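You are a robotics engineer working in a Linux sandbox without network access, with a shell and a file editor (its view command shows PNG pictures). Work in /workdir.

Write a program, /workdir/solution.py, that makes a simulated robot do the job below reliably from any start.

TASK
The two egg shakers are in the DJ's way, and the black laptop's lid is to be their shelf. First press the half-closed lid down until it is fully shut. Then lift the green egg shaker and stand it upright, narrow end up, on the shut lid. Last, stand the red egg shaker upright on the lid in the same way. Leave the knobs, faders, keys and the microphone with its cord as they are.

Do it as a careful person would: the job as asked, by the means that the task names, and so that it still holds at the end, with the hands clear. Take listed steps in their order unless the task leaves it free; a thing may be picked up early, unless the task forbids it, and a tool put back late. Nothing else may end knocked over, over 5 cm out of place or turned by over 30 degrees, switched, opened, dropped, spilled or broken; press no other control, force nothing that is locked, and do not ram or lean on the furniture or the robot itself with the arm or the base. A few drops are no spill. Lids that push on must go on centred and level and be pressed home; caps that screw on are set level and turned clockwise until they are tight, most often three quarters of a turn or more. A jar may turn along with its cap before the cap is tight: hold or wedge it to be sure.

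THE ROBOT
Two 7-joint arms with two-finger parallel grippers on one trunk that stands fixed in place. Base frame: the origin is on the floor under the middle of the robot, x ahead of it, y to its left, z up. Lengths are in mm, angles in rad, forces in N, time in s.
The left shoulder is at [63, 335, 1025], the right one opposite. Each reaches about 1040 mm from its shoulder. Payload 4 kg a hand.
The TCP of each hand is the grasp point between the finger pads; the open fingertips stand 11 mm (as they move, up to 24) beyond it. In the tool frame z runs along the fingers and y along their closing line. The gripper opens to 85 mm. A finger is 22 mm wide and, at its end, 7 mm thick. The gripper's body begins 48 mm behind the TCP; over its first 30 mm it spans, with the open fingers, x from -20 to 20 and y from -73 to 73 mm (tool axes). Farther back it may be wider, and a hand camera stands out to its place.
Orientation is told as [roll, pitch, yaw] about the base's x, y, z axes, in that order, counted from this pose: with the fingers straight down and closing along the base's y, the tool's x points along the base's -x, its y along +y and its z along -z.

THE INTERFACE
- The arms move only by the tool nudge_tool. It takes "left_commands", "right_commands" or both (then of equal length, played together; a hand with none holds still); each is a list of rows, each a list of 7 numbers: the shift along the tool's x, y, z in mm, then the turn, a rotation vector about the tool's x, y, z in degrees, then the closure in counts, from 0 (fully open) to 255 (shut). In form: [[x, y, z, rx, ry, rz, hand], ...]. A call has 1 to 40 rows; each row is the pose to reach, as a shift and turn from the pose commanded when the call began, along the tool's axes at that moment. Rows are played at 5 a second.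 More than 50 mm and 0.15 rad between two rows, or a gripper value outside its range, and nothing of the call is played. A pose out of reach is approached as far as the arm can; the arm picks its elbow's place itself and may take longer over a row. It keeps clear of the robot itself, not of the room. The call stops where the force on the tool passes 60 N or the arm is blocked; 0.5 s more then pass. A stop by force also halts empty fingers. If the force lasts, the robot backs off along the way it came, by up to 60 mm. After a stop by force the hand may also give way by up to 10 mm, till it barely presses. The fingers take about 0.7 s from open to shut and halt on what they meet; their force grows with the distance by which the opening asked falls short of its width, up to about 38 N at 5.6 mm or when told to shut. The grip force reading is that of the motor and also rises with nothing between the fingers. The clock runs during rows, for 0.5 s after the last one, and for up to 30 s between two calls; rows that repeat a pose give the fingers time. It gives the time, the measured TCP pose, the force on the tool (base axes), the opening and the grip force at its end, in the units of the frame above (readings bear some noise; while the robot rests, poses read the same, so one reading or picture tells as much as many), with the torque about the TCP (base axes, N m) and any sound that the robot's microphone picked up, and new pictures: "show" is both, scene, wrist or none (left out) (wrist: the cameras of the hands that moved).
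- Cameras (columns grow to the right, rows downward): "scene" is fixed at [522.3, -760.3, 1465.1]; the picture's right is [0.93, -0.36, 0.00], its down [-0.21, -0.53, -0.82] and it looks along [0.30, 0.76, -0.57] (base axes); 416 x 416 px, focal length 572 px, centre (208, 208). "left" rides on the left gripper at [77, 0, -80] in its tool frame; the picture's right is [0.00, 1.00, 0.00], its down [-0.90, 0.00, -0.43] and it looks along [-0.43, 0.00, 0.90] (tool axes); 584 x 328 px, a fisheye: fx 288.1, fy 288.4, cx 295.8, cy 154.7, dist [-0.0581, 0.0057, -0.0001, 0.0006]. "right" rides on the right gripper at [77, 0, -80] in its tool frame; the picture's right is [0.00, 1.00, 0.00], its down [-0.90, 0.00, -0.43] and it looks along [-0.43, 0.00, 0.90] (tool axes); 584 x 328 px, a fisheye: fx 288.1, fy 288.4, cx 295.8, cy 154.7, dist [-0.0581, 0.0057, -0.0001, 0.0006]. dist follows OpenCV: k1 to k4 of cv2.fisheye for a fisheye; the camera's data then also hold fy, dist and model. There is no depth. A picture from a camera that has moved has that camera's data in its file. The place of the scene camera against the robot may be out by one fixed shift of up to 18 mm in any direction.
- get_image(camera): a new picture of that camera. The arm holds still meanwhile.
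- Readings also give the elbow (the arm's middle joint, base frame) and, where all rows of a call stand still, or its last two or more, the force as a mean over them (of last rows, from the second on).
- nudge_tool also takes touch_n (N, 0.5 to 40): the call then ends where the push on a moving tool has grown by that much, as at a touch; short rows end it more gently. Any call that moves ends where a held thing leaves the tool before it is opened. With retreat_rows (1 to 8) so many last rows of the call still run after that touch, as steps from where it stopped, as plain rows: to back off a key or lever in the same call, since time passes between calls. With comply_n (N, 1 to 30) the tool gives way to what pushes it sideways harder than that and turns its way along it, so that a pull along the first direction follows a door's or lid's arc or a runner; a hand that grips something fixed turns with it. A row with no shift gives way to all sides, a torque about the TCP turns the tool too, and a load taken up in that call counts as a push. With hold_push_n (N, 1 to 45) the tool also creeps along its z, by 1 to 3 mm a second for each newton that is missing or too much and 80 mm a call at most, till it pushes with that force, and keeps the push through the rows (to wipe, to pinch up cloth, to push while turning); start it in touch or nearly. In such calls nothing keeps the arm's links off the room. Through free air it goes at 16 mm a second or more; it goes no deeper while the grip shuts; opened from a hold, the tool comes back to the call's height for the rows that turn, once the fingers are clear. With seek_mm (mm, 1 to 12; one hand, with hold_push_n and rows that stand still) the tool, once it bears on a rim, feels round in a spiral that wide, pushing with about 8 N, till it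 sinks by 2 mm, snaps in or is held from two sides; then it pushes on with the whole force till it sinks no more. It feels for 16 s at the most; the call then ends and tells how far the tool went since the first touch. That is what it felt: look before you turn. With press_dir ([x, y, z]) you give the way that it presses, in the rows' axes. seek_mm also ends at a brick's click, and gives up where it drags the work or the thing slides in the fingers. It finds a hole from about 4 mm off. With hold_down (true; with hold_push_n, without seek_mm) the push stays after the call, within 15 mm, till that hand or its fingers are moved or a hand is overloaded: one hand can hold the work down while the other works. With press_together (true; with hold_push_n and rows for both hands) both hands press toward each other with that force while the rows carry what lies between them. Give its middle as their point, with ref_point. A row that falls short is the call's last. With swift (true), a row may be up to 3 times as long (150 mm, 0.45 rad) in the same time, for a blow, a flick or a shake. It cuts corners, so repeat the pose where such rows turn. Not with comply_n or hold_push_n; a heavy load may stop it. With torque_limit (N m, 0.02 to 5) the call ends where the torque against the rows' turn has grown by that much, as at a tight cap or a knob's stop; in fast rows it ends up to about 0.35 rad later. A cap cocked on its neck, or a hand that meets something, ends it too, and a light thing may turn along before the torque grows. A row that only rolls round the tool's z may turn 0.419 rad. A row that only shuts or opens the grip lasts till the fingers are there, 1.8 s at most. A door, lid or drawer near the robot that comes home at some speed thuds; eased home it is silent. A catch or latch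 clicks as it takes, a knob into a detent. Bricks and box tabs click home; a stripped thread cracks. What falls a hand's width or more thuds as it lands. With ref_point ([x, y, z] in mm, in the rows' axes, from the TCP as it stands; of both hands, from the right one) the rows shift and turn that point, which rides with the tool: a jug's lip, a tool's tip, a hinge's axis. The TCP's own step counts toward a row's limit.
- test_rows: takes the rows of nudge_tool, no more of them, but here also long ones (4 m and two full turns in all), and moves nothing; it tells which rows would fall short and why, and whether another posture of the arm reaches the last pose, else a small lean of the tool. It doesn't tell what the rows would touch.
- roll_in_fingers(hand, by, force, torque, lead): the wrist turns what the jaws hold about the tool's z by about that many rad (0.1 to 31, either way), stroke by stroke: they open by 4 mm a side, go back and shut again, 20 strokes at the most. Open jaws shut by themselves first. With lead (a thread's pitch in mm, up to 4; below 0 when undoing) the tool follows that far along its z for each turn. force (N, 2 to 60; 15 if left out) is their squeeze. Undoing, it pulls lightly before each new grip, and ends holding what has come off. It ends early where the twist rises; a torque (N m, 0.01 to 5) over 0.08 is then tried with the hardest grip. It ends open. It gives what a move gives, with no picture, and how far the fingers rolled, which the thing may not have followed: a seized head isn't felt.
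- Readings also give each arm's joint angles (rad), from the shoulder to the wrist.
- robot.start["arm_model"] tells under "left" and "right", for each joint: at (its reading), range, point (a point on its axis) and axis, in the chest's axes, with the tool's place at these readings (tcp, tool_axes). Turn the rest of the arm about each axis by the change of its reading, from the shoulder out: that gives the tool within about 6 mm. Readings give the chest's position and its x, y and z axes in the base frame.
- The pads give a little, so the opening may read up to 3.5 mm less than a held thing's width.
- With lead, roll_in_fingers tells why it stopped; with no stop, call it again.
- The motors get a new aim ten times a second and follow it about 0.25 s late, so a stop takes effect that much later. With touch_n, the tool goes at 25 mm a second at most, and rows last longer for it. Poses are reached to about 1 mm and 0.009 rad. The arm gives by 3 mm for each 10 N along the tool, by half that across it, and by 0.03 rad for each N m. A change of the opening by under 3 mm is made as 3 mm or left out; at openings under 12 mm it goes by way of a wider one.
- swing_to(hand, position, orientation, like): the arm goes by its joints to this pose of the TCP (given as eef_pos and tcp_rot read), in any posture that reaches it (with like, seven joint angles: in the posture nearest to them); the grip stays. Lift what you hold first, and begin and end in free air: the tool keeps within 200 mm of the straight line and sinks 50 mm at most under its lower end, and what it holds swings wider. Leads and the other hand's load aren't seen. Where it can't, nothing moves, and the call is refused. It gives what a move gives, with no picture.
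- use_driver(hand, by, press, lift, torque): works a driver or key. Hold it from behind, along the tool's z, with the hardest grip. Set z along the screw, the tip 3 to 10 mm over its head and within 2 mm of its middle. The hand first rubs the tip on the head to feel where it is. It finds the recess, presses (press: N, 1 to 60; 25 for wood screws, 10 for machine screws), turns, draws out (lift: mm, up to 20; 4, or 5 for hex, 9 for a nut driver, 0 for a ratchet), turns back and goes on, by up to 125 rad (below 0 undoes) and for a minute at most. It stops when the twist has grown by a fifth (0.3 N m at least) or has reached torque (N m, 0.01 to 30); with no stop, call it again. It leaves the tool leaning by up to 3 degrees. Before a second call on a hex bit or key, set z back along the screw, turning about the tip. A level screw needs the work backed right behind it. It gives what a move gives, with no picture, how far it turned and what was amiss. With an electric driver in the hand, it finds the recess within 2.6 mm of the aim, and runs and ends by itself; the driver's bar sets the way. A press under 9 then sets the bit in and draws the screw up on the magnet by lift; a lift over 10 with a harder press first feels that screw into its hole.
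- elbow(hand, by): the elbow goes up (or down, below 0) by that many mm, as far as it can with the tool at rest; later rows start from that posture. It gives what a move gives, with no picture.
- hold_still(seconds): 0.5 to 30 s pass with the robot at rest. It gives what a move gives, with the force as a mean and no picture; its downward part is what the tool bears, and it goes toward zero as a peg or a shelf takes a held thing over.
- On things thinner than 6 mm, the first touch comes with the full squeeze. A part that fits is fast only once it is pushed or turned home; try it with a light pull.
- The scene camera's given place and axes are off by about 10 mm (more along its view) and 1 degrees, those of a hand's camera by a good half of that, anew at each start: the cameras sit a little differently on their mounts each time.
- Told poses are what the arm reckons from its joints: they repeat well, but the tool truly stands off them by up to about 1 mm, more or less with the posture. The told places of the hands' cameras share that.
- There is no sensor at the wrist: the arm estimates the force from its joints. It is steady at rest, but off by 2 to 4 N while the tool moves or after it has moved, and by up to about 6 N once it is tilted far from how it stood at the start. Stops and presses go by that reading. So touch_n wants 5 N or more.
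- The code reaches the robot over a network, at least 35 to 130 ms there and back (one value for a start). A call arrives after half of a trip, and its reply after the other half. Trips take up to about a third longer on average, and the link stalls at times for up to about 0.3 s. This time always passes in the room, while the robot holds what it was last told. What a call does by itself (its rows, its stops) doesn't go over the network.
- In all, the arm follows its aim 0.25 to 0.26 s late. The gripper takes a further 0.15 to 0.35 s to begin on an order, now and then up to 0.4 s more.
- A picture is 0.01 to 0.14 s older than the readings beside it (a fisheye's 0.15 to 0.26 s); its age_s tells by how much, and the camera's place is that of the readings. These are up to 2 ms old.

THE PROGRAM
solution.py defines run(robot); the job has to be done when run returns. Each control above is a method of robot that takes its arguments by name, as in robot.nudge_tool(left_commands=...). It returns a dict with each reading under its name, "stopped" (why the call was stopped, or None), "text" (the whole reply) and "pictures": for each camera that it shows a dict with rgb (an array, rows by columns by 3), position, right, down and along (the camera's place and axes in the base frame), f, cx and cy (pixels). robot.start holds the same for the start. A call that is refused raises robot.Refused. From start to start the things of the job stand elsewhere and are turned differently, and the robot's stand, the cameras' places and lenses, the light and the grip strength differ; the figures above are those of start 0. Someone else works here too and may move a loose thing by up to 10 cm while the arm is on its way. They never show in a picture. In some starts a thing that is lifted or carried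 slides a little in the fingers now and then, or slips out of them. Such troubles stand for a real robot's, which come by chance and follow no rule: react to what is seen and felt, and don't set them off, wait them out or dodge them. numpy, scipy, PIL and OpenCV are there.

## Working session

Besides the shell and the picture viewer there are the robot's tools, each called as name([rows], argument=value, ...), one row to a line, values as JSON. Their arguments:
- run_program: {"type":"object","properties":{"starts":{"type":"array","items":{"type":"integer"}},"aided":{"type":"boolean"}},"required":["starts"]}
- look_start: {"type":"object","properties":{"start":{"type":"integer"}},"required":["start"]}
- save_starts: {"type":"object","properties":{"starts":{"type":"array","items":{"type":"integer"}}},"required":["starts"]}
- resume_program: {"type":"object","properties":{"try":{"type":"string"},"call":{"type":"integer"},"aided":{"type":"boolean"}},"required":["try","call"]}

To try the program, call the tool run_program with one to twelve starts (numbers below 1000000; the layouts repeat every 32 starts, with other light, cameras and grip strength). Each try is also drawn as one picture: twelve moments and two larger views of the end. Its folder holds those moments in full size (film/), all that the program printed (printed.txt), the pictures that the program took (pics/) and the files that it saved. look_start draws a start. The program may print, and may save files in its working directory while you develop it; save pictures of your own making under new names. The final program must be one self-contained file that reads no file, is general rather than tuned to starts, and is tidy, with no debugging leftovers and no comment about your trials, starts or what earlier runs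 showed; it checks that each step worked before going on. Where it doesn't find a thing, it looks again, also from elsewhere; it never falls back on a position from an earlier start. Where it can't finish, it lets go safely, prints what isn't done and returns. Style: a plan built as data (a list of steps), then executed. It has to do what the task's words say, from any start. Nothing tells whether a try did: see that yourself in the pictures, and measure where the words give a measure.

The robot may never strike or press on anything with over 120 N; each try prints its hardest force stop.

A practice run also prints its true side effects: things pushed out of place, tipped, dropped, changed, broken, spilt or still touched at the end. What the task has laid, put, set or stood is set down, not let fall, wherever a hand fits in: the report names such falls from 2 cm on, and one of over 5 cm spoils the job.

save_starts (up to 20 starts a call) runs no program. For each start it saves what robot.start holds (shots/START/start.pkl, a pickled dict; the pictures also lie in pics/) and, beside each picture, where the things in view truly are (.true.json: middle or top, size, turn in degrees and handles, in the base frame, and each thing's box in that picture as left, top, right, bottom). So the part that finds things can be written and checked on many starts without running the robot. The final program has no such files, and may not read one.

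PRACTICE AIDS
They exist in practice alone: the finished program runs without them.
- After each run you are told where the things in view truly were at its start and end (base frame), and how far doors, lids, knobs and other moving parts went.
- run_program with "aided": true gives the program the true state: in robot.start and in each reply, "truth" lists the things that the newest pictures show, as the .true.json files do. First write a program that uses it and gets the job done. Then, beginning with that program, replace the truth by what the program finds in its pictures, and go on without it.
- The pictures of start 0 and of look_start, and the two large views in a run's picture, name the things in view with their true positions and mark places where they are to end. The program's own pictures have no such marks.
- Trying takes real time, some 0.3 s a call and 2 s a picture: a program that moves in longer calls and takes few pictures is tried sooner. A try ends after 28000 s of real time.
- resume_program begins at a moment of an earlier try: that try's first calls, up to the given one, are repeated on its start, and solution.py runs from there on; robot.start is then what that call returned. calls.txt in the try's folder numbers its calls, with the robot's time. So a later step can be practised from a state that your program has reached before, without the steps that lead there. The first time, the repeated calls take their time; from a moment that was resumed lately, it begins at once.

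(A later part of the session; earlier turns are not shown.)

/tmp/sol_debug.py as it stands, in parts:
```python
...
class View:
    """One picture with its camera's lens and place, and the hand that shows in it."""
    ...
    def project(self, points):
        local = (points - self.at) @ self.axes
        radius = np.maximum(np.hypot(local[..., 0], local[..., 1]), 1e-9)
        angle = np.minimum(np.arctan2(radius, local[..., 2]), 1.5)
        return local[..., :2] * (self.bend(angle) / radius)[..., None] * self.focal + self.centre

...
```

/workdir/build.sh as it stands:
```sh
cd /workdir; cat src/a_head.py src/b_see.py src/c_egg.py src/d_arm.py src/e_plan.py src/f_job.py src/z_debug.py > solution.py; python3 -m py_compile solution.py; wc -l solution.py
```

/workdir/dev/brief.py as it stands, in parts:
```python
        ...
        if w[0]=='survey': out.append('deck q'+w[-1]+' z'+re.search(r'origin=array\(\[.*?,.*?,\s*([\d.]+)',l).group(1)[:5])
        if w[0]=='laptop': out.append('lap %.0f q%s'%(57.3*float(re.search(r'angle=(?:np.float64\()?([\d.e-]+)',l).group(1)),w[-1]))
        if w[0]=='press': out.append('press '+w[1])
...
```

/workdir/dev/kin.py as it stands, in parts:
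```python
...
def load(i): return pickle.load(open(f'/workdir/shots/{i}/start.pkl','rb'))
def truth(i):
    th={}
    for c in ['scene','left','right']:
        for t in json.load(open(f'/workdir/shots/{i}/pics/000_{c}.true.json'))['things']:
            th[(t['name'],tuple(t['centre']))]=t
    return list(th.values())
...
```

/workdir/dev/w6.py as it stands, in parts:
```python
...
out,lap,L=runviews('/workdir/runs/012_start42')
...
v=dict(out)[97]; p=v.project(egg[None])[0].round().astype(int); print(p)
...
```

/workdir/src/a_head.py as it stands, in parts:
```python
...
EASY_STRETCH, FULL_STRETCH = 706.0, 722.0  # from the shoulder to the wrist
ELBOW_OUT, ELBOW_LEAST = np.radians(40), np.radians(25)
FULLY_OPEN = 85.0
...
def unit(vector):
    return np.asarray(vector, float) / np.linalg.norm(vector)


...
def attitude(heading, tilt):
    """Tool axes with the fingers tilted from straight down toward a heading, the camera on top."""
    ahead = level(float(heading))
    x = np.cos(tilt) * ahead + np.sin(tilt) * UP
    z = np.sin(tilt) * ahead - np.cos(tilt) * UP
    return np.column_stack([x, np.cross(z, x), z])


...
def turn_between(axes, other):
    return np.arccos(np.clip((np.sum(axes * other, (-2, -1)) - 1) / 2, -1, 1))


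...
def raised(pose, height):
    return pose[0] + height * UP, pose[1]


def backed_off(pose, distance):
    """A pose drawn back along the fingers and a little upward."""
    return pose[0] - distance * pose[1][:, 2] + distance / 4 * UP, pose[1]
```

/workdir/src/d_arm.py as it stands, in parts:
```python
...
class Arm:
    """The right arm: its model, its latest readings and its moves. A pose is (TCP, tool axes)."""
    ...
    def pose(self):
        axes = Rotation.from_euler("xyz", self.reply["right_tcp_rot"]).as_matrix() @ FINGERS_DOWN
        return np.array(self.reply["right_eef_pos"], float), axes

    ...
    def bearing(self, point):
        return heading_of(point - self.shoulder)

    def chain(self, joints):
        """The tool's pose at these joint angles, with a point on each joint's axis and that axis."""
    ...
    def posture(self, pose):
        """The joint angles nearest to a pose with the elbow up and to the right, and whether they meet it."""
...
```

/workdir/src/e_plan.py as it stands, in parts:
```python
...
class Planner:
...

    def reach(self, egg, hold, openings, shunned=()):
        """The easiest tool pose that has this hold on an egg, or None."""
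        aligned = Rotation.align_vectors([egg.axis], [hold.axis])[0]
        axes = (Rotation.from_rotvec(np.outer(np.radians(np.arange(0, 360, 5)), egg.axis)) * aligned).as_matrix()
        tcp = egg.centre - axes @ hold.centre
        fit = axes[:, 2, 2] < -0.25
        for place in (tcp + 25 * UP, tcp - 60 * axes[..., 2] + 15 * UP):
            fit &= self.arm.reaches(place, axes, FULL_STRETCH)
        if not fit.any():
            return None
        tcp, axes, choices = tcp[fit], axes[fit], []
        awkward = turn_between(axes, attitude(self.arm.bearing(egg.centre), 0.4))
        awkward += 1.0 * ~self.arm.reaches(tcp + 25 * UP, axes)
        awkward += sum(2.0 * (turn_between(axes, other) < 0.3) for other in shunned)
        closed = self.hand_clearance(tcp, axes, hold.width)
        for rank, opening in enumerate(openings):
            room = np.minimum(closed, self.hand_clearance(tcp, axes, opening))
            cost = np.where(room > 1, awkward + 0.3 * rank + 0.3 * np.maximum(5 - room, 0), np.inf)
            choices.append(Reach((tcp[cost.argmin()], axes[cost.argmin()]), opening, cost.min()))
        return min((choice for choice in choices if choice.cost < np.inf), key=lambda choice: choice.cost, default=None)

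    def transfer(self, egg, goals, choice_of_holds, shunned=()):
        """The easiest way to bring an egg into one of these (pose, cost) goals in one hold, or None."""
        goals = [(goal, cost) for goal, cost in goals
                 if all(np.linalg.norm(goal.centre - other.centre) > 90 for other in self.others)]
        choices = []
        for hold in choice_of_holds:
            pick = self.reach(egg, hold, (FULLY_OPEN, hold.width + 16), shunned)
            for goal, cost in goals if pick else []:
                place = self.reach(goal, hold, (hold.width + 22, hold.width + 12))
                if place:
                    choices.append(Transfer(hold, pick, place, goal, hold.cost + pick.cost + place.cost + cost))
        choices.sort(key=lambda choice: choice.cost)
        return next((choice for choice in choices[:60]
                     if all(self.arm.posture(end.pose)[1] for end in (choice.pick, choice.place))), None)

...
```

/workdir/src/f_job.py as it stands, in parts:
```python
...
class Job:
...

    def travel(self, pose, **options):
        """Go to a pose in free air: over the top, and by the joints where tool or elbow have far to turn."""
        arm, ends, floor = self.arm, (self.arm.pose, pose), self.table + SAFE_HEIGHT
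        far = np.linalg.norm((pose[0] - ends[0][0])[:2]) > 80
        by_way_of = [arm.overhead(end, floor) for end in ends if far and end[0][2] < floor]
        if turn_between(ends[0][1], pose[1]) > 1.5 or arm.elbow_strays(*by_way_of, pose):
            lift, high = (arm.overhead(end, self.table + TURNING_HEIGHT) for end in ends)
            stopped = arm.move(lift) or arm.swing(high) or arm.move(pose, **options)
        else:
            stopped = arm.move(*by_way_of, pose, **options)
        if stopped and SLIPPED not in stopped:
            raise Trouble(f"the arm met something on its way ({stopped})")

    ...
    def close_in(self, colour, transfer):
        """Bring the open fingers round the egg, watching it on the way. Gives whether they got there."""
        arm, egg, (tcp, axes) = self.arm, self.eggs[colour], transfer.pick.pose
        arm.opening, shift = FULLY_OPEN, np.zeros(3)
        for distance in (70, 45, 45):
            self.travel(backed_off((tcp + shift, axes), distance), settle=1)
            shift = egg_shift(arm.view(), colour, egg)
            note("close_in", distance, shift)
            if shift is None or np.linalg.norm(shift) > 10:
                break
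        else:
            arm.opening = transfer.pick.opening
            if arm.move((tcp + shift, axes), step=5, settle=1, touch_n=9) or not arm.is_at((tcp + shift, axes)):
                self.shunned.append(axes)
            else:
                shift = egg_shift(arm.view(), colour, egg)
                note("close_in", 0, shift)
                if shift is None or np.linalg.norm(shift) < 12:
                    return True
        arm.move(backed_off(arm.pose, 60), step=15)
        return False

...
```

View /workdir/dev/cmp82.png

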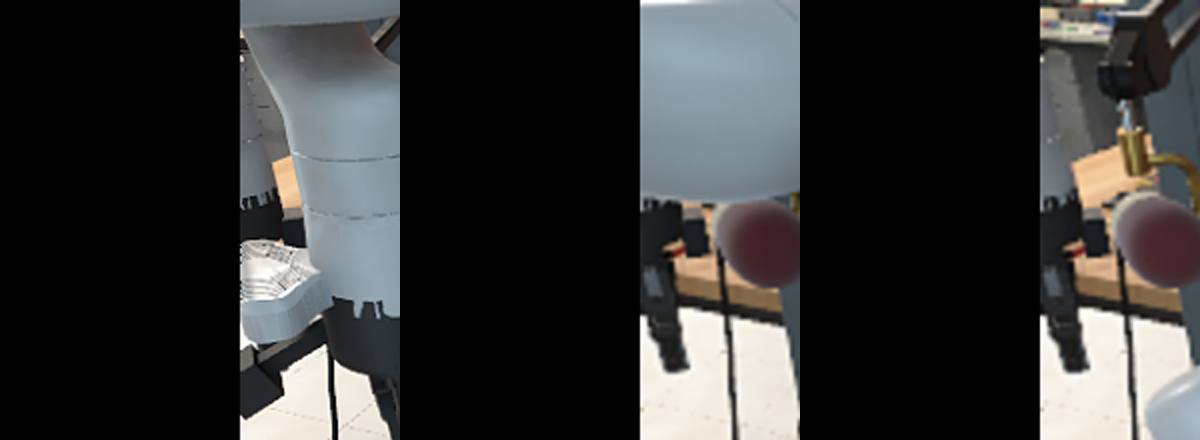

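```bash
cd /workdir; python3 - <<'E'
exec(open('/workdir/dev/lib.py').read())
S=pickle.load(open('shots/82/start.pkl','rb')); v=View(S['pictures']['scene']); im=cv2.resize(v.rgb,None,fx=2,fy=2)
for p,c in (([372,-81,1203],(0,255,0)),([404,-58,1234],(0,255,0)),([456,-126,1203],(255,255,0)),([474,-91,1234],(255,255,0))):
    q=v.project(np.array(p,float)); print(p,q); cv2.circle(im,tuple(int(x) for x in 2*q),5,c,-1)
cv2.imwrite('dev/cmp82.png',im[:450,:450,::-1]); print(S['left_eef_pos'],S['right_eef_pos'],S['left_elbow'])
E
```

```text
[372, -81, 1203] [-11.1 126.7]
[404, -58, 1234] [ 6.  98.7]
[456, -126, 1203] [ 53.1 127.5]
[474, -91, 1234] [57.8 98.4]
[374.2, 39.6, 1053.2] [452.8, -302.0, 1097.1] [170.0, 270.2, 1427.0]
```

View /workdir/dev/cmp82.png

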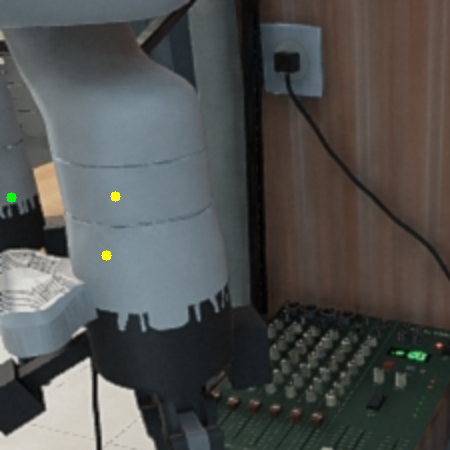

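save_starts(starts=[100,101,102,103,104,105,106,107,108,109,110,111,112,113,114,115,116,117,118,119])

```text
shots/100: start.pkl, pics/000_scene.true.json, pics/000_right.true.json, pics/000_left.true.json
shots/101: start.pkl, pics/000_scene.true.json, pics/000_right.true.json, pics/000_left.true.json
shots/102: start.pkl, pics/000_scene.true.json, pics/000_right.true.json, pics/000_left.true.json
shots/103: start.pkl, pics/000_scene.true.json, pics/000_right.true.json, pics/000_left.true.json
shots/104: start.pkl, pics/000_scene.true.json, pics/000_right.true.json, pics/000_left.true.json
shots/105: start.pkl, pics/000_scene.true.json, pics/000_right.true.json, pics/000_left.true.json
shots/106: start.pkl, pics/000_scene.true.json, pics/000_right.true.json, pics/000_left.true.json
shots/107: start.pkl, pics/000_scene.true.json, pics/000_right.true.json, pics/000_left.true.json
shots/108: start.pkl, pics/000_scene.true.json, pics/000_right.true.json, pics/000_left.true.json
shots/109: start.pkl, pics/000_scene.true.json, pics/000_right.true.json, pics/000_left.true.json
shots/110: start.pkl, pics/000_scene.true.json, pics/000_right.true.json, pics/000_left.true.json
shots/111: start.pkl, pics/000_scene.true.json, pics/000_right.true.json, pics/000_left.true.json
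shots/112: start.pkl, pics/000_scene.true.json, pics/000_right.true.json, pics/000_left.true.json
shots/113: start.pkl, pics/000_scene.true.json, pics/000_right.true.json, pics/000_left.true.json
shots/114: start.pkl, pics/000_scene.true.json, pics/000_right.true.json, pics/000_left.true.json
shots/115: start.pkl, pics/000_scene.true.json, pics/000_right.true.json, pics/000_left.true.json
shots/116: start.pkl, pics/000_scene.true.json, pics/000_right.true.json, pics/000_left.true.json
shots/117: start.pkl, pics/000_scene.true.json, pics/000_right.true.json, pics/000_left.true.json
shots/118: start.pkl, pics/000_scene.true.json, pics/000_right.true.json, pics/000_left.true.json
shots/119: start.pkl, pics/000_scene.true.json, pics/000_right.true.json, pics/000_left.true.json
```

save_starts(starts=[120,121,122,123,124,125,126,127,128,129,130,131,132,133,134,135,136,137,138,139])

```text
shots/120: start.pkl, pics/000_scene.true.json, pics/000_right.true.json, pics/000_left.true.json
shots/121: start.pkl, pics/000_scene.true.json, pics/000_right.true.json, pics/000_left.true.json
shots/122: start.pkl, pics/000_scene.true.json, pics/000_right.true.json, pics/000_left.true.json
shots/123: start.pkl, pics/000_scene.true.json, pics/000_right.true.json, pics/000_left.true.json
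shots/124: start.pkl, pics/000_scene.true.json, pics/000_right.true.json, pics/000_left.true.json
shots/125: start.pkl, pics/000_scene.true.json, pics/000_right.true.json, pics/000_left.true.json
shots/126: start.pkl, pics/000_scene.true.json, pics/000_right.true.json, pics/000_left.true.json
shots/127: start.pkl, pics/000_scene.true.json, pics/000_right.true.json, pics/000_left.true.json
shots/128: start.pkl, pics/000_scene.true.json, pics/000_right.true.json, pics/000_left.true.json
shots/129: start.pkl, pics/000_scene.true.json, pics/000_right.true.json, pics/000_left.true.json
shots/130: start.pkl, pics/000_scene.true.json, pics/000_right.true.json, pics/000_left.true.json
shots/131: start.pkl, pics/000_scene.true.json, pics/000_right.true.json, pics/000_left.true.json
shots/132: start.pkl, pics/000_scene.true.json, pics/000_right.true.json, pics/000_left.true.json
shots/133: start.pkl, pics/000_scene.true.json, pics/000_right.true.json, pics/000_left.true.json
shots/134: start.pkl, pics/000_scene.true.json, pics/000_right.true.json, pics/000_left.true.json
shots/135: start.pkl, pics/000_scene.true.json, pics/000_right.true.json, pics/000_left.true.json
shots/136: start.pkl, pics/000_scene.true.json, pics/000_right.true.json, pics/000_left.true.json
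shots/137: start.pkl, pics/000_scene.true.json, pics/000_right.true.json, pics/000_left.true.json
shots/138: start.pkl, pics/000_scene.true.json, pics/000_right.true.json, pics/000_left.true.json
shots/139: start.pkl, pics/000_scene.true.json, pics/000_right.true.json, pics/000_left.true.json
```

save_starts(starts=[140,141,142,143,144,145,146,147,148,149,150,151,152,153,154,155,156,157,158,159])

```text
shots/140: start.pkl, pics/000_scene.true.json, pics/000_right.true.json, pics/000_left.true.json
shots/141: start.pkl, pics/000_scene.true.json, pics/000_right.true.json, pics/000_left.true.json
shots/142: start.pkl, pics/000_scene.true.json, pics/000_right.true.json, pics/000_left.true.json
shots/143: start.pkl, pics/000_scene.true.json, pics/000_right.true.json, pics/000_left.true.json
shots/144: start.pkl, pics/000_scene.true.json, pics/000_right.true.json, pics/000_left.true.json
shots/145: start.pkl, pics/000_scene.true.json, pics/000_right.true.json, pics/000_left.true.json
shots/146: start.pkl, pics/000_scene.true.json, pics/000_right.true.json, pics/000_left.true.json
shots/147: start.pkl, pics/000_scene.true.json, pics/000_right.true.json, pics/000_left.true.json
shots/148: start.pkl, pics/000_scene.true.json, pics/000_right.true.json, pics/000_left.true.json
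shots/149: start.pkl, pics/000_scene.true.json, pics/000_right.true.json, pics/000_left.true.json
shots/150: start.pkl, pics/000_scene.true.json, pics/000_right.true.json, pics/000_left.true.json
shots/151: start.pkl, pics/000_scene.true.json, pics/000_right.true.json, pics/000_left.true.json
shots/152: start.pkl, pics/000_scene.true.json, pics/000_right.true.json, pics/000_left.true.json
shots/153: start.pkl, pics/000_scene.true.json, pics/000_right.true.json, pics/000_left.true.json
shots/154: start.pkl, pics/000_scene.true.json, pics/000_right.true.json, pics/000_left.true.json
shots/155: start.pkl, pics/000_scene.true.json, pics/000_right.true.json, pics/000_left.true.json
shots/156: start.pkl, pics/000_scene.true.json, pics/000_right.true.json, pics/000_left.true.json
shots/157: start.pkl, pics/000_scene.true.json, pics/000_right.true.json, pics/000_left.true.json
shots/158: start.pkl, pics/000_scene.true.json, pics/000_right.true.json, pics/000_left.true.json
shots/159: start.pkl, pics/000_scene.true.json, pics/000_right.true.json, pics/000_left.true.json
```

```bash
cd /workdir; cat dev/kin.py | head -30; ls shots | wc -l
```

```text
import pickle, json, numpy as np
from scipy.spatial.transform import Rotation as Rot
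def load(i): return pickle.load(open(f'/workdir/shots/{i}/start.pkl','rb'))
def truth(i):
    th={}
    for c in ['scene','left','right']:
        for t in json.load(open(f'/workdir/shots/{i}/pics/000_{c}.true.json'))['things']:
            th[(t['name'],tuple(t['centre']))]=t
    return list(th.values())
if __name__=='__main__':
  for i in range(32):
    s=load(i); m=s['arm_model']['right']; P=np.array(m['point'])
    T=truth(i); lap=[t for t in T if t['name']=='laptop'][0]; eggs=[t for t in T if t['name']=='egg shaker']
    sh=P[1]+[0,0,1025]
    print(i,np.round(s['right_elbow']),np.round(np.linalg.norm(P[3]-P[1])),np.round(np.linalg.norm(P[5]-P[3])),np.round(np.linalg.norm(m['tcp']-P[5])),
      'dlap %.0f'%np.hypot(*(np.array(lap['centre'])-sh)[:2]),['%.0f'%np.hypot(*(np.array(e['centre'])-sh)[:2]) for e in eggs], s['pictures']['right']['f'],s['pictures']['right']['rgb'].shape,s['pictures']['right'].get('model'))
93
```

```bash
cd /workdir; cat > dev/w10.py <<'E'
import sys,os,numpy as np
sys.path.insert(0,'/workdir/dev'); import kin
np.set_printoptions(precision=0,suppress=True,linewidth=200)
S=sorted(int(x) for x in os.listdir('/workdir/shots')); D={}
for n in S:
    s=kin.load(n); T=kin.truth(n); g=lambda nm:next((np.array(t['centre']) for t in T if t['name']==nm),None)
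    D[n]=(g('broadcast microphone'),g('microphone yoke'),np.array(s['left_eef_pos']),np.array(s['right_eef_pos']),g('left jog wheel'))
for l in range(32):
    ns=[n for n in S if n%32==l]
    mics=[(n,D[n][0]) for n in ns if D[n][0] is not None]; yk=[(n,D[n][1]) for n in ns if D[n][1] is not None]
    odd=[(n,m,D[n][2],D[n][3]) for n,m in mics if min(abs(m[0]-x) for x in (372,407,443))>2 or min(abs(m[1]-y) for y in (25,-11,-46,-81,60))>2 or abs(m[2]-1203)>2]
    if odd: print('layout',l,odd)
print('seen',sum(D[n][0] is not None for n in S),'of',len(S)); print(sorted({tuple(np.round(D[n][0])) for n in S if D[n][0] is not None}))
L=np.array([D[n][2] for n in S]); R=np.array([D[n][3] for n in S]); print('left',L.min(0),L.max(0),'right',R.min(0),R.max(0))
print('left y<120:',[(n,D[n][2],D[n][0]) for n in S if D[n][2][1]<120]); print('right y>-200:',[(n,D[n][3],D[n][0]) for n in S if D[n][3][1]>-200])
E
python3 dev/w10.py | sed 's/np.float64//g; s/array//g'
```

```text
layout 10 [(10, ([ 305., -271., 1203.]), ([ 376.,  -24., 1123.]), ([ 370., -563., 1100.])), (106, ([ 305., -271., 1203.]), ([ 372.,  -58., 1145.]), ([ 373., -500., 1096.])), (138, ([ 305., -271., 1203.]), ([ 369.,  -72., 1134.]), ([ 407., -500., 1160.]))]
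layout 29 [(157, ([ 427.,  -59., 1203.]), ([ 448.,  107., 1053.]), ([ 393., -239., 1167.]))]
layout 31 [(159, ([ 422., -109., 1203.]), ([ 373.,   48., 1093.]), ([ 470., -404., 1129.]))]
seen 73 of 93
[((305.0), (-271.0), (1203.0)), ((372.0), (-81.0), (1203.0)), ((372.0), (-11.0), (1203.0)), ((407.0), (-46.0), (1203.0)), ((407.0), (25.0), (1203.0)), ((422.0), (-109.0), (1203.0)), ((427.0), (-59.0), (1203.0)), ((443.0), (-11.0), (1203.0)), ((445.0), (-12.0), (1203.0))]
left [ 353.  -72. 1052.] [ 541.  336. 1263.] right [ 335. -563. 1075.] [ 487. -168. 1184.]
left y<120: [(1, ([ 367.,   84., 1262.]), ([ 407.,   25., 1203.])), (2, ([ 531.,  117., 1092.]), None), (3, ([ 364.,   94., 1053.]), None), (4, ([ 367.,   82., 1182.]), ([ 407.,  -46., 1203.])), (5, ([ 369.,   71., 1182.]), ([ 443.,  -11., 1203.])), (7, ([ 362.,  102., 1052.]), ([ 372.,  -11., 1203.])), (8, ([ 363.,   98., 1052.]), None), (9, ([ 540.,   63., 1177.]), ([ 372.,  -11., 1203.])), (10, ([ 376.,  -24., 1123.]), ([ 305., -271., 1203.])), (11, ([ 367.,   80., 1263.]), ([ 407.,   25., 1203.])), (12, ([ 372.,   60., 1130.]), ([ 407.,  -46., 1203.])), (13, ([ 537.,   88., 1116.]), None), (16, ([ 360.,  107., 1052.]), ([ 372.,  -11., 1203.])), (18, ([ 360.,  107., 1172.]), ([ 372.,  -81., 1203.])), (19, ([ 538.,   75., 1120.]), None), (20, ([ 370.,   69., 1262.]), ([ 407.,   25., 1203.])), (21, ([ 370.,   70., 1157.]), ([ 443.,  -11., 1203.])), (23, ([ 357.,  119., 1146.]), ([ 407.,   25., 1203.])), (24, ([ 533.,  103., 1124.]), ([ 372.,  -11., 1203.])), (25, ([ 368.,   79., 1137.]), ([ 407.,  -46., 1203.])), (27, ([ 359.,  111., 1168.]), ([ 443.,  -11., 1203.])), (28, ([ 369.,   71., 1182.]), ([ 407.,  -46., 1203.])), (29, ([ 371.,   61., 1183.]), ([ 407.,  -46., 1203.])), (30, ([ 535.,   93., 1134.]), ([ 372.,  -11.,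 1203.])), (82, ([ 374.,   40., 1053.]), None), (100, ([ 371.,   66., 1183.]), ([ 407.,  -46., 1203.])), (101, ([ 370.,   66., 1162.]), ([ 443.,  -11., 1203.])), (102, ([ 362.,  101., 1142.]), ([ 443.,  -11., 1203.])), (104, ([ 360.,  108., 1052.]), None), (106, ([ 372.,  -58., 1145.]), ([ 305., -271., 1203.])), (107, ([ 361.,  106., 1175.]), ([ 407.,   25., 1203.])), (108, ([ 373.,   51., 1182.]), ([ 407.,  -46., 1203.])), (110, ([ 540.,   62., 1100.]), ([ 372.,  -81., 1203.])), (111, ([ 370.,   69., 1183.]), ([ 372.,  -81., 1203.])), (114, ([ 366.,   85., 1136.]), ([ 372.,  -81., 1203.])), (117, ([ 368.,   79., 1182.]), ([ 443.,  -11., 1203.])), (120, ([ 540.,   63., 1126.]), None), (121, ([ 368.,   79., 1149.]), ([ 407.,  -46., 1203.])), (123, ([ 367.,   82., 1182.]), ([ 443.,  -11., 1203.])), (124, ([ 368.,   79., 1166.]), ([ 407.,  -46., 1203.])), (125, ([ 372.,   53., 1183.]), ([ 407.,  -46., 1203.])), (126, ([ 536.,   87., 1093.]), ([ 372.,  -11., 1203.])), (127, ([ 368.,   79., 1136.]), ([ 372.,  -81., 1203.])), (128, ([ 539.,   70., 1182.]), ([ 372.,  -11., 1203.])), (129, ([ 368.,   75., 1262.]), ([ 407.,   25., 1203.])), (130, ([ 362.,  101., 1053.]), None), (131, ([ 364.,   95., 1053.]), ([ 372.,  -11., 1203.])), (132, ([ 374.,   40., 1052.]), ([ 407.,  -46., 1203.])), (133, ([ 365.,   91., 1174.]), ([ 443.,  -11., 1203.])), (134, ([ 363.,   98., 1178.]), ([ 443.,  -11., 1203.])), (135, ([ 360.,  109., 1052.]), ([ 372.,  -11., 1203.])), (137, ([ 531.,  118., 1120.]), None), (138, ([ 369.,  -72., 1134.]), ([ 305., -271., 1203.])), (139, ([ 363.,   98., 1182.]), ([ 407.,   25., 1203.])), (140, ([ 374.,   43., 1052.]), ([ 407.,  -46., 1203.])), (142, ([ 367.,   83., 1164.]), ([ 372.,  -81., 1203.])), (143, ([ 372.,   53., 1182.]), ([ 372.,  -81., 1203.])), (146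, ([ 362.,  101., 1150.]), ([ 372.,  -81., 1203.])), (147, ([ 531.,  117., 1119.]), ([ 372.,  -11., 1203.])), (149, ([ 366.,   88., 1182.]), ([ 443.,  -11., 1203.])), (150, ([ 364.,   93., 1054.]), None), (151, ([ 371.,   64., 1261.]), ([ 407.,   25., 1203.])), (152, ([ 363.,  100., 1052.]), ([ 372.,  -11., 1203.])), (153, ([ 541.,   49., 1120.]), None), (154, ([ 538.,   69., 1178.]), ([ 372.,  -11., 1203.])), (155, ([ 366.,   84., 1162.]), ([ 443.,  -11., 1203.])), (156, ([ 374.,   36., 1052.]), ([ 407.,  -46., 1203.])), (157, ([ 448.,  107., 1053.]), ([ 427.,  -59., 1203.])), (158, ([ 532.,  110., 1086.]), None), (159, ([ 373.,   48., 1093.]), ([ 422., -109., 1203.]))]
right y>-200: [(20, ([ 337., -168., 1182.]), ([ 407.,   25., 1203.])), (119, ([ 335., -172., 1176.]), ([ 407.,   25., 1203.])), (139, ([ 415., -198., 1151.]), ([ 407.,   25., 1203.]))]
```

```bash
cd /workdir; cat > dev/w11.py <<'E'
exec(open('/workdir/dev/lib.py').read())
import os
class R: pass
def seg(p0,p1,n=12): return np.linspace(p0,p1,n)
def nominal(l):
    c=[tuple(np.round(t['centre'])) for n in map(int,os.listdir('/workdir/shots')) if n%32==l for t in kin.truth(n) if t['name']=='broadcast microphone']
    if not c: c=[(372,-11,1203)]
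    return np.array(min(c),float)
def dist(arm,q,M):
    (tcp,A),P,_=arm.chain(q); fl=tcp-150*A[:,2]
    parts={'upper':(seg(P[1],P[3]),48),'fore':(seg(P[3],P[5]),45),'wrist':(seg(P[5],fl),45),'cam':(np.array([tcp+A@[85,0,-95],tcp+A@[0,55,-60],tcp+A@[0,-55,-60]]),28)}
    return min((np.linalg.norm(p[:,None]-M,axis=-1).min()-r-32,k) for k,(p,r) in parts.items())
for d in sorted(sum([glob.glob('/workdir/runs/'+a+'*') for a in sys.argv[1:]],[])):
    n=int(d.split('start')[1]); r=R(); r.start=kin.load(n%32); arm=Arm(r); c=nominal(n%32)
    L=pickle.load(open(d+'/log.pkl','rb')); line=d[14:]
    for sh,ax in (([0,0,0],[-.4,-.92,0]),([84,-45,0],[0.1,-1,0])):
        ax=unit(ax); M=seg(c+sh-60*ax,c+sh+65*ax); out=[]; q0=None
        for i,(nm,k,rep) in enumerate(L):
            if nm=='get_image': continue
            q=np.array(rep['right_joint angles'])
            if q0 is not None:
                x=min(dist(arm,q0+s*(q-q0),M) for s in np.linspace(0.1,1,10)); out.append((round(x[0]),x[1],i+1,nm[:2]))
            q0=q
        line+=' | '+' '.join('%d:%s#%d%s'%o for o in sorted(out)[:4])
    print(line)
E
python3 dev/w11.py 017 022
```

```text
017_start52 | 98:fore#23nu 98:fore#25nu 103:fore#27nu 104:fore#29nu | 4:fore#29nu 4:fore#32nu 4:fore#33nu 4:wrist#23nu
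017_start54 | 56:fore#29nu 56:fore#31nu 61:fore#32nu 78:fore#23nu | -25:fore#33nu -23:fore#23nu 21:fore#32nu 24:fore#29nu
017_start55 | 120:fore#23nu 120:fore#25nu 121:fore#27nu 123:fore#29nu | 21:fore#33nu 24:fore#32nu 24:wrist#25nu 25:wrist#23nu
017_start56 | 136:fore#23nu 136:fore#25nu 138:fore#27nu 139:fore#29nu | 17:fore#25nu 17:fore#27nu 18:fore#29nu 18:wrist#23nu
017_start57 | 114:fore#37nu 116:upper#33nu 116:upper#34nu 118:fore#36nu | 9:fore#27nu 9:fore#29nu 10:wrist#23nu 10:wrist#25nu
017_start59 | 103:fore#23nu 103:fore#25nu 106:fore#27nu 108:fore#37nu | 6:fore#37nu 7:fore#36nu 13:fore#33nu 23:fore#39nu
017_start60 | 99:fore#23nu 100:fore#25nu 103:fore#27nu 105:fore#29nu | 1:fore#25nu 1:fore#27nu 2:fore#29nu 3:wrist#23nu
017_start63 | 110:upper#15nu 114:upper#16nu 119:upper#51nu 119:upper#52nu | 17:fore#27nu 17:fore#29nu 19:fore#25nu 20:fore#36nu
022_start2002 | 43:fore#25nu 44:fore#27nu 53:fore#29nu 56:fore#31nu | -28:wrist#24sw -27:wrist#25nu -18:fore#35nu -1:fore#34nu
022_start82 | 43:fore#25nu 44:fore#27nu 53:fore#29nu 56:fore#31nu | -30:wrist#24sw -29:wrist#25nu -20:fore#35nu -4:fore#34nu
022_start86 | 80:fore#25nu 81:fore#27nu 88:fore#29nu 91:fore#31nu | 2:wrist#24sw 2:wrist#25nu 6:fore#35nu 22:fore#34nu
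022_start91 | 89:fore#32nu 90:fore#34nu 98:fore#36nu 99:fore#38nu | 3:fore#42nu 3:wrist#32nu 5:fore#45nu 5:fore#46nu
```

```bash
cd /workdir; python3 - <<'E'
import cv2,numpy as np,glob
for f in sorted(glob.glob('runs/022_start82/film/*.png')):
    a=cv2.imread(f)[90:160,150:230].astype(float); b,g,r=a[...,0],a[...,1],a[...,2]
    m=(r-g>14)&(r<120)&(b>=g-2); ys,xs=np.nonzero(m)
    print(f[-11:],m.sum(),np.round([xs.mean(),ys.mean(),xs.max(),ys.max()],1) if m.sum()>20 else '')
E
grep -E "nudge|swing" runs/022_start82/notes.txt | sed -n 13,24p | cut -c1-110
```

```text
m/00_0s.png 0 
/01_18s.png 1314 [32.7 31.4 54.  53. ]
/02_24s.png 1279 [33. 32. 54. 53.]
/03_42s.png 339 [32.7 44.4 51.  53. ]
/04_50s.png 1 
/05_66s.png 1293 [33.1 32.  54.  53. ]
/06_73s.png 1288 [33.2 31.9 54.  53. ]
/07_83s.png 935 [35.6 28.2 54.  48. ]
/08_90s.png 1300 [33.  31.8 54.  53. ]
09_102s.png 1295 [33.  31.8 54.  53. ]
10_108s.png 1286 [33.1 31.9 54.  53. ]
11_120s.png 57 [50.4 35.2 53.  41. ]
   #19 nudge 41.7 [ 811. -178. 1078.] gap 84.8 sw 51 [-0.39  0.88 -1.12  1.13  0.81  0.74 -0.06] 
   #21 nudge 43.2 [ 868. -183. 1037.] gap 84.8 sw 67 [-0.26  1.13 -1.24  0.65  0.78  1.04  0.4 ] 
   #23 nudge 44.7 [ 867. -184. 1061.] gap 84.8 sw 67 [-0.23  1.11 -1.24  0.58  0.76  1.1   0.42] 
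   #24 swing 49.6 [ 593. -216. 1062.] gap 84.8 sw 36 [-0.75  0.5  -1.4   1.86  1.13  0.74 -0.99] 
   #25 nudge 51.2 [ 592. -215.  956.] gap 84.8 sw 33 [-0.54  0.57 -1.09  2.05  1.59  0.56 -1.47] 
   #27 nudge 52.4 [ 609. -213.  932.] gap 84.8 sw 35 [-0.49  0.65 -1.05  2.03  1.71  0.59 -1.54] 
   #29 nudge 53.6 [ 609. -214.  933.] gap 85.2 sw 35 [-0.49  0.65 -1.05  2.03  1.71  0.59 -1.54] 
   #31 nudge 56.8 [ 637. -207.  886.] gap 84.8 sw 39 [-0.41  0.8  -0.98  1.99  1.89  0.64 -1.66] 
   #33 nudge 59.5 [ 637. -207.  887.] gap 41.6 sw 38 [-0.41  0.79 -0.98  1.98  1.86  0.63 -1.62] 
   #34 nudge 61.5 [ 637. -207.  915.] gap 41.6 sw 37 [-0.43  0.72 -1.    1.95  1.71  0.6  -1.5 ] 
   #35 nudge 65.9 [904. -42. 889.] gap 40.4 sw 61 [ 0.1   1.31 -1.08  0.61  1.26  0.85 -0.38] 
   #36 nudge 70.8 [903. -42. 866.] gap 40.4 sw 61 [ 0.09  1.34 -1.07  0.65  1.3   0.81 -0.42] stopped in row 2
```

```bash
cd /workdir; cat > dev/w12.py <<'E'
src=open('/workdir/dev/w11.py').read(); exec(src[:src.index('for d in sorted')])
for l,egg,tilt in ((18,(637,-207,886),40),(22,(642,-153,884),40),(28,(676,-188,884),30),(24,(668,-137,883),25),(18,(790,-374,886),52)):
    r=R(); r.start=kin.load(l); arm=Arm(r); c=nominal(l); ax=unit([.1,-1,0]); M=seg(c+[84,-45,0]-60*ax,c+[84,-45,0]+65*ax); egg=np.array(egg,float)
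    for veer in (0,.15,.3):
        line='L%d tilt %d veer %.2f:'%(l,tilt,veer)
        for sw in (15,25,40,50,60):
            ELBOW_OUT=np.radians(sw); A=attitude(arm.bearing(egg)+veer,np.radians(tilt)); ds=[];q6=[]
            for p in ((egg,A),backed_off((egg,A),70),raised(backed_off((egg,A),70),50)):
                q,ok=arm.posture(p); ds.append(dist(arm,q,M)[0]); q6.append(abs(q[5]))
            line+='  sw%d d%4.0f q6 %.2f'%(sw,min(ds),min(q6))
        print(line)
E
python3 dev/w12.py
```

```text
L18 tilt 40 veer 0.00:  sw15 d -14 q6 0.24  sw25 d -15 q6 0.40  sw40 d -15 q6 0.63  sw50 d -15 q6 0.79  sw60 d -15 q6 0.94
L18 tilt 40 veer 0.15:  sw15 d  10 q6 0.11  sw25 d  10 q6 0.25  sw40 d  10 q6 0.48  sw50 d  10 q6 0.64  sw60 d  10 q6 0.80
L18 tilt 40 veer 0.30:  sw15 d  35 q6 0.06  sw25 d  35 q6 0.10  sw40 d  35 q6 0.34  sw50 d  35 q6 0.51  sw60 d  35 q6 0.67
L22 tilt 40 veer 0.00:  sw15 d  15 q6 0.23  sw25 d  15 q6 0.39  sw40 d  15 q6 0.62  sw50 d  15 q6 0.77  sw60 d  15 q6 0.93
L22 tilt 40 veer 0.15:  sw15 d  41 q6 0.10  sw25 d  41 q6 0.24  sw40 d  41 q6 0.47  sw50 d  41 q6 0.63  sw60 d  41 q6 0.79
L22 tilt 40 veer 0.30:  sw15 d  65 q6 0.06  sw25 d  65 q6 0.10  sw40 d  65 q6 0.34  sw50 d  65 q6 0.50  sw60 d  65 q6 0.66
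L28 tilt 30 veer 0.00:  sw15 d  -4 q6 0.37  sw25 d  -4 q6 0.48  sw40 d  -4 q6 0.68  sw50 d  -4 q6 0.82  sw60 d  -4 q6 0.97
L28 tilt 30 veer 0.15:  sw15 d  20 q6 0.34  sw25 d  20 q6 0.42  sw40 d  20 q6 0.61  sw50 d  20 q6 0.75  sw60 d  20 q6 0.89
L28 tilt 30 veer 0.30:  sw15 d  42 q6 0.36  sw25 d  42 q6 0.41  sw40 d  42 q6 0.56  sw50 d  42 q6 0.69  sw60 d  42 q6 0.83
L24 tilt 25 veer 0.00:  sw15 d  13 q6 0.52  sw25 d  13 q6 0.60  sw40 d  13 q6 0.77  sw50 d  13 q6 0.90  sw60 d  13 q6 1.03
L24 tilt 25 veer 0.15:  sw15 d  32 q6 0.50  sw25 d  33 q6 0.57  sw40 d  33 q6 0.72  sw50 d  33 q6 0.84  sw60 d  33 q6 0.98
L24 tilt 25 veer 0.30:  sw15 d  49 q6 0.52  sw25 d  55 q6 0.57  sw40 d  55 q6 0.70  sw50 d  55 q6 0.81  sw60 d  55 q6 0.93
L18 tilt 52 veer 0.00:  sw15 d  93 q6 0.22  sw25 d  93 q6 0.36  sw40 d  93 q6 0.57  sw50 d  93 q6 0.69  sw60 d  93 q6 0.81
L18 tilt 52 veer 0.15:  sw15 d 137 q6 0.03  sw25 d 137 q6 0.16  sw40 d 137 q6 0.39  sw50 d 137 q6 0.51  sw60 d 137 q6 0.63
L18 tilt 52 veer 0.30:  sw15 d 178 q6 0.19  sw25 d 182 q6 0.06  sw40 d 182 q6 0.20  sw50 d 182 q6 0.33  sw60 d 182 q6 0.46
```

```bash
cd /workdir; python3 - <<'E'
def rep(p,a,b):
    s=open(p).read(); assert s.count(a)==1,(p,a); open(p,'w').write(s.replace(a,b))
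rep('src/a_head.py','ELBOW_OUT, ELBOW_LEAST = np.radians(40)','ELBOW_OUT, ELBOW_LEAST = np.radians(50)')
rep('src/e_plan.py','''    def reach(self, egg, hold, openings, shunned=()):
        """The easiest tool pose that has this hold on an egg, or None."""''','''    def reach(self, egg, hold, openings, shunned=(), veer=0.0):
        """The easiest tool pose that has this hold on an egg, at best veering so far to the left, or None."""''')
rep('src/e_plan.py','attitude(self.arm.bearing(egg.centre), 0.4)','attitude(self.arm.bearing(egg.centre) + veer, 0.4)')
rep('src/e_plan.py','''        choices = []
        for hold in choice_of_holds:
            pick = self.reach(egg, hold, (FULLY_OPEN, hold.width + 16), shunned)
''','''        # An egg on the microphone's side is taken from the right, which keeps the wrist away from it.
        veer, choices = np.interp(self.arm.leftmost - self.arm.bearing(egg.centre), [0.25, 0.45], [0.25, 0]), []
        for hold in choice_of_holds:
            pick = self.reach(egg, hold, (FULLY_OPEN, hold.width + 16), shunned, veer)
''')
rep('src/f_job.py','def travel(self, pose, **options):','def travel(self, pose, by_joints=False, **options):')
rep('src/f_job.py','if turn_between(ends[0][1], pose[1]) > 1.5 or arm.elbow_strays','if by_joints or turn_between(ends[0][1], pose[1]) > 1.5 or arm.elbow_strays')
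rep('src/f_job.py','''        for distance in (70, 45, 45):
            self.travel(backed_off((tcp + shift, axes), distance), settle=1)
''','''        for stage, distance in enumerate((70, 45, 45)):
            self.travel(backed_off((tcp + shift, axes), distance), by_joints=stage == 0, settle=1)
''')
E
sh build.sh; cat dev/w4.py | head -30
```

```text
1121 solution.py
import sys,glob,pickle,time
src=''.join(open('/workdir/src/'+f).read() for f in ('a_head.py','b_see.py','c_egg.py','d_arm.py','e_plan.py'))
exec(src); sys.path.insert(0,'/workdir/dev'); import kin
np.set_printoptions(precision=1,suppress=True,linewidth=200)
class R: pass
def layout(n):
    r=R(); r.start=kin.load(n); arm=Arm(r); T=kin.truth(n)
    lap=[t for t in T if t['name']=='laptop'][0]; laptop=Slab(np.r_[lap['centre'][:2],800.],np.radians(lap['yaw']))
    L=pickle.load(open('/workdir/runs/004_start%d/log.pkl'%n,'rb')); N={x['name']:x for t,r in L for x in r.get('truth',[])}
    a,b=(np.array(N['controller %s gain knob'%s]['pivot']) for s in('left','right')); yaw=heading_of(b-a)
    deck=Slab(np.r_[((a+b)/2-49.5*level(yaw+np.pi/2))[:2],800.],yaw)
    arm.leftmost=arm.bearing(deck.point(-118,0,0))+.2
    eggs=sorted([np.array(x['centre']) for x in T if x['name']=='egg shaker'],key=lambda c:-c[1])
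    return arm,deck,laptop,eggs
def one(args):
    n,colour,where,head=args
    arm,deck,laptop,eggs=layout(n); rng=np.random.default_rng(head)
    others=[Egg(eggs[1],UP)] if colour=='g' else [Egg(laptop.point(-80,-50,57),UP)]
    P=Planner(arm,deck,laptop,others); u=-100 if colour=='g' else 100
    front=deck.local(laptop.point(u,-117,0))[1]
    c={'gap':deck.point(u,(72+front)/2,20 if front>140 else 32),'lid':laptop.point(u*.6+10,-60,49),'mid':laptop.point(u*.6+10,0,49),'far':laptop.point(u*.6+10,70,49),'deck':deck.point(u*1.0,-80,60)}[where]
    egg=Egg(c,unit(level(arm.bearing(c)+np.radians(head))-0.38*UP)); out=''
    for k in range(4):
        t=P.plan(egg,-80 if colour=='g' else 40,[])
        if t is None: return out+'X'
        egg=t.goal; onlid=abs(laptop.local(egg.centre)[1])<100
        out+=('S' if onlid else 'w') if egg.upright else ('l' if onlid else 'r')
        if k==0: out='%.0f'%t.cost+out
        if out[-1]=='S': return out
    return out+'?'
```

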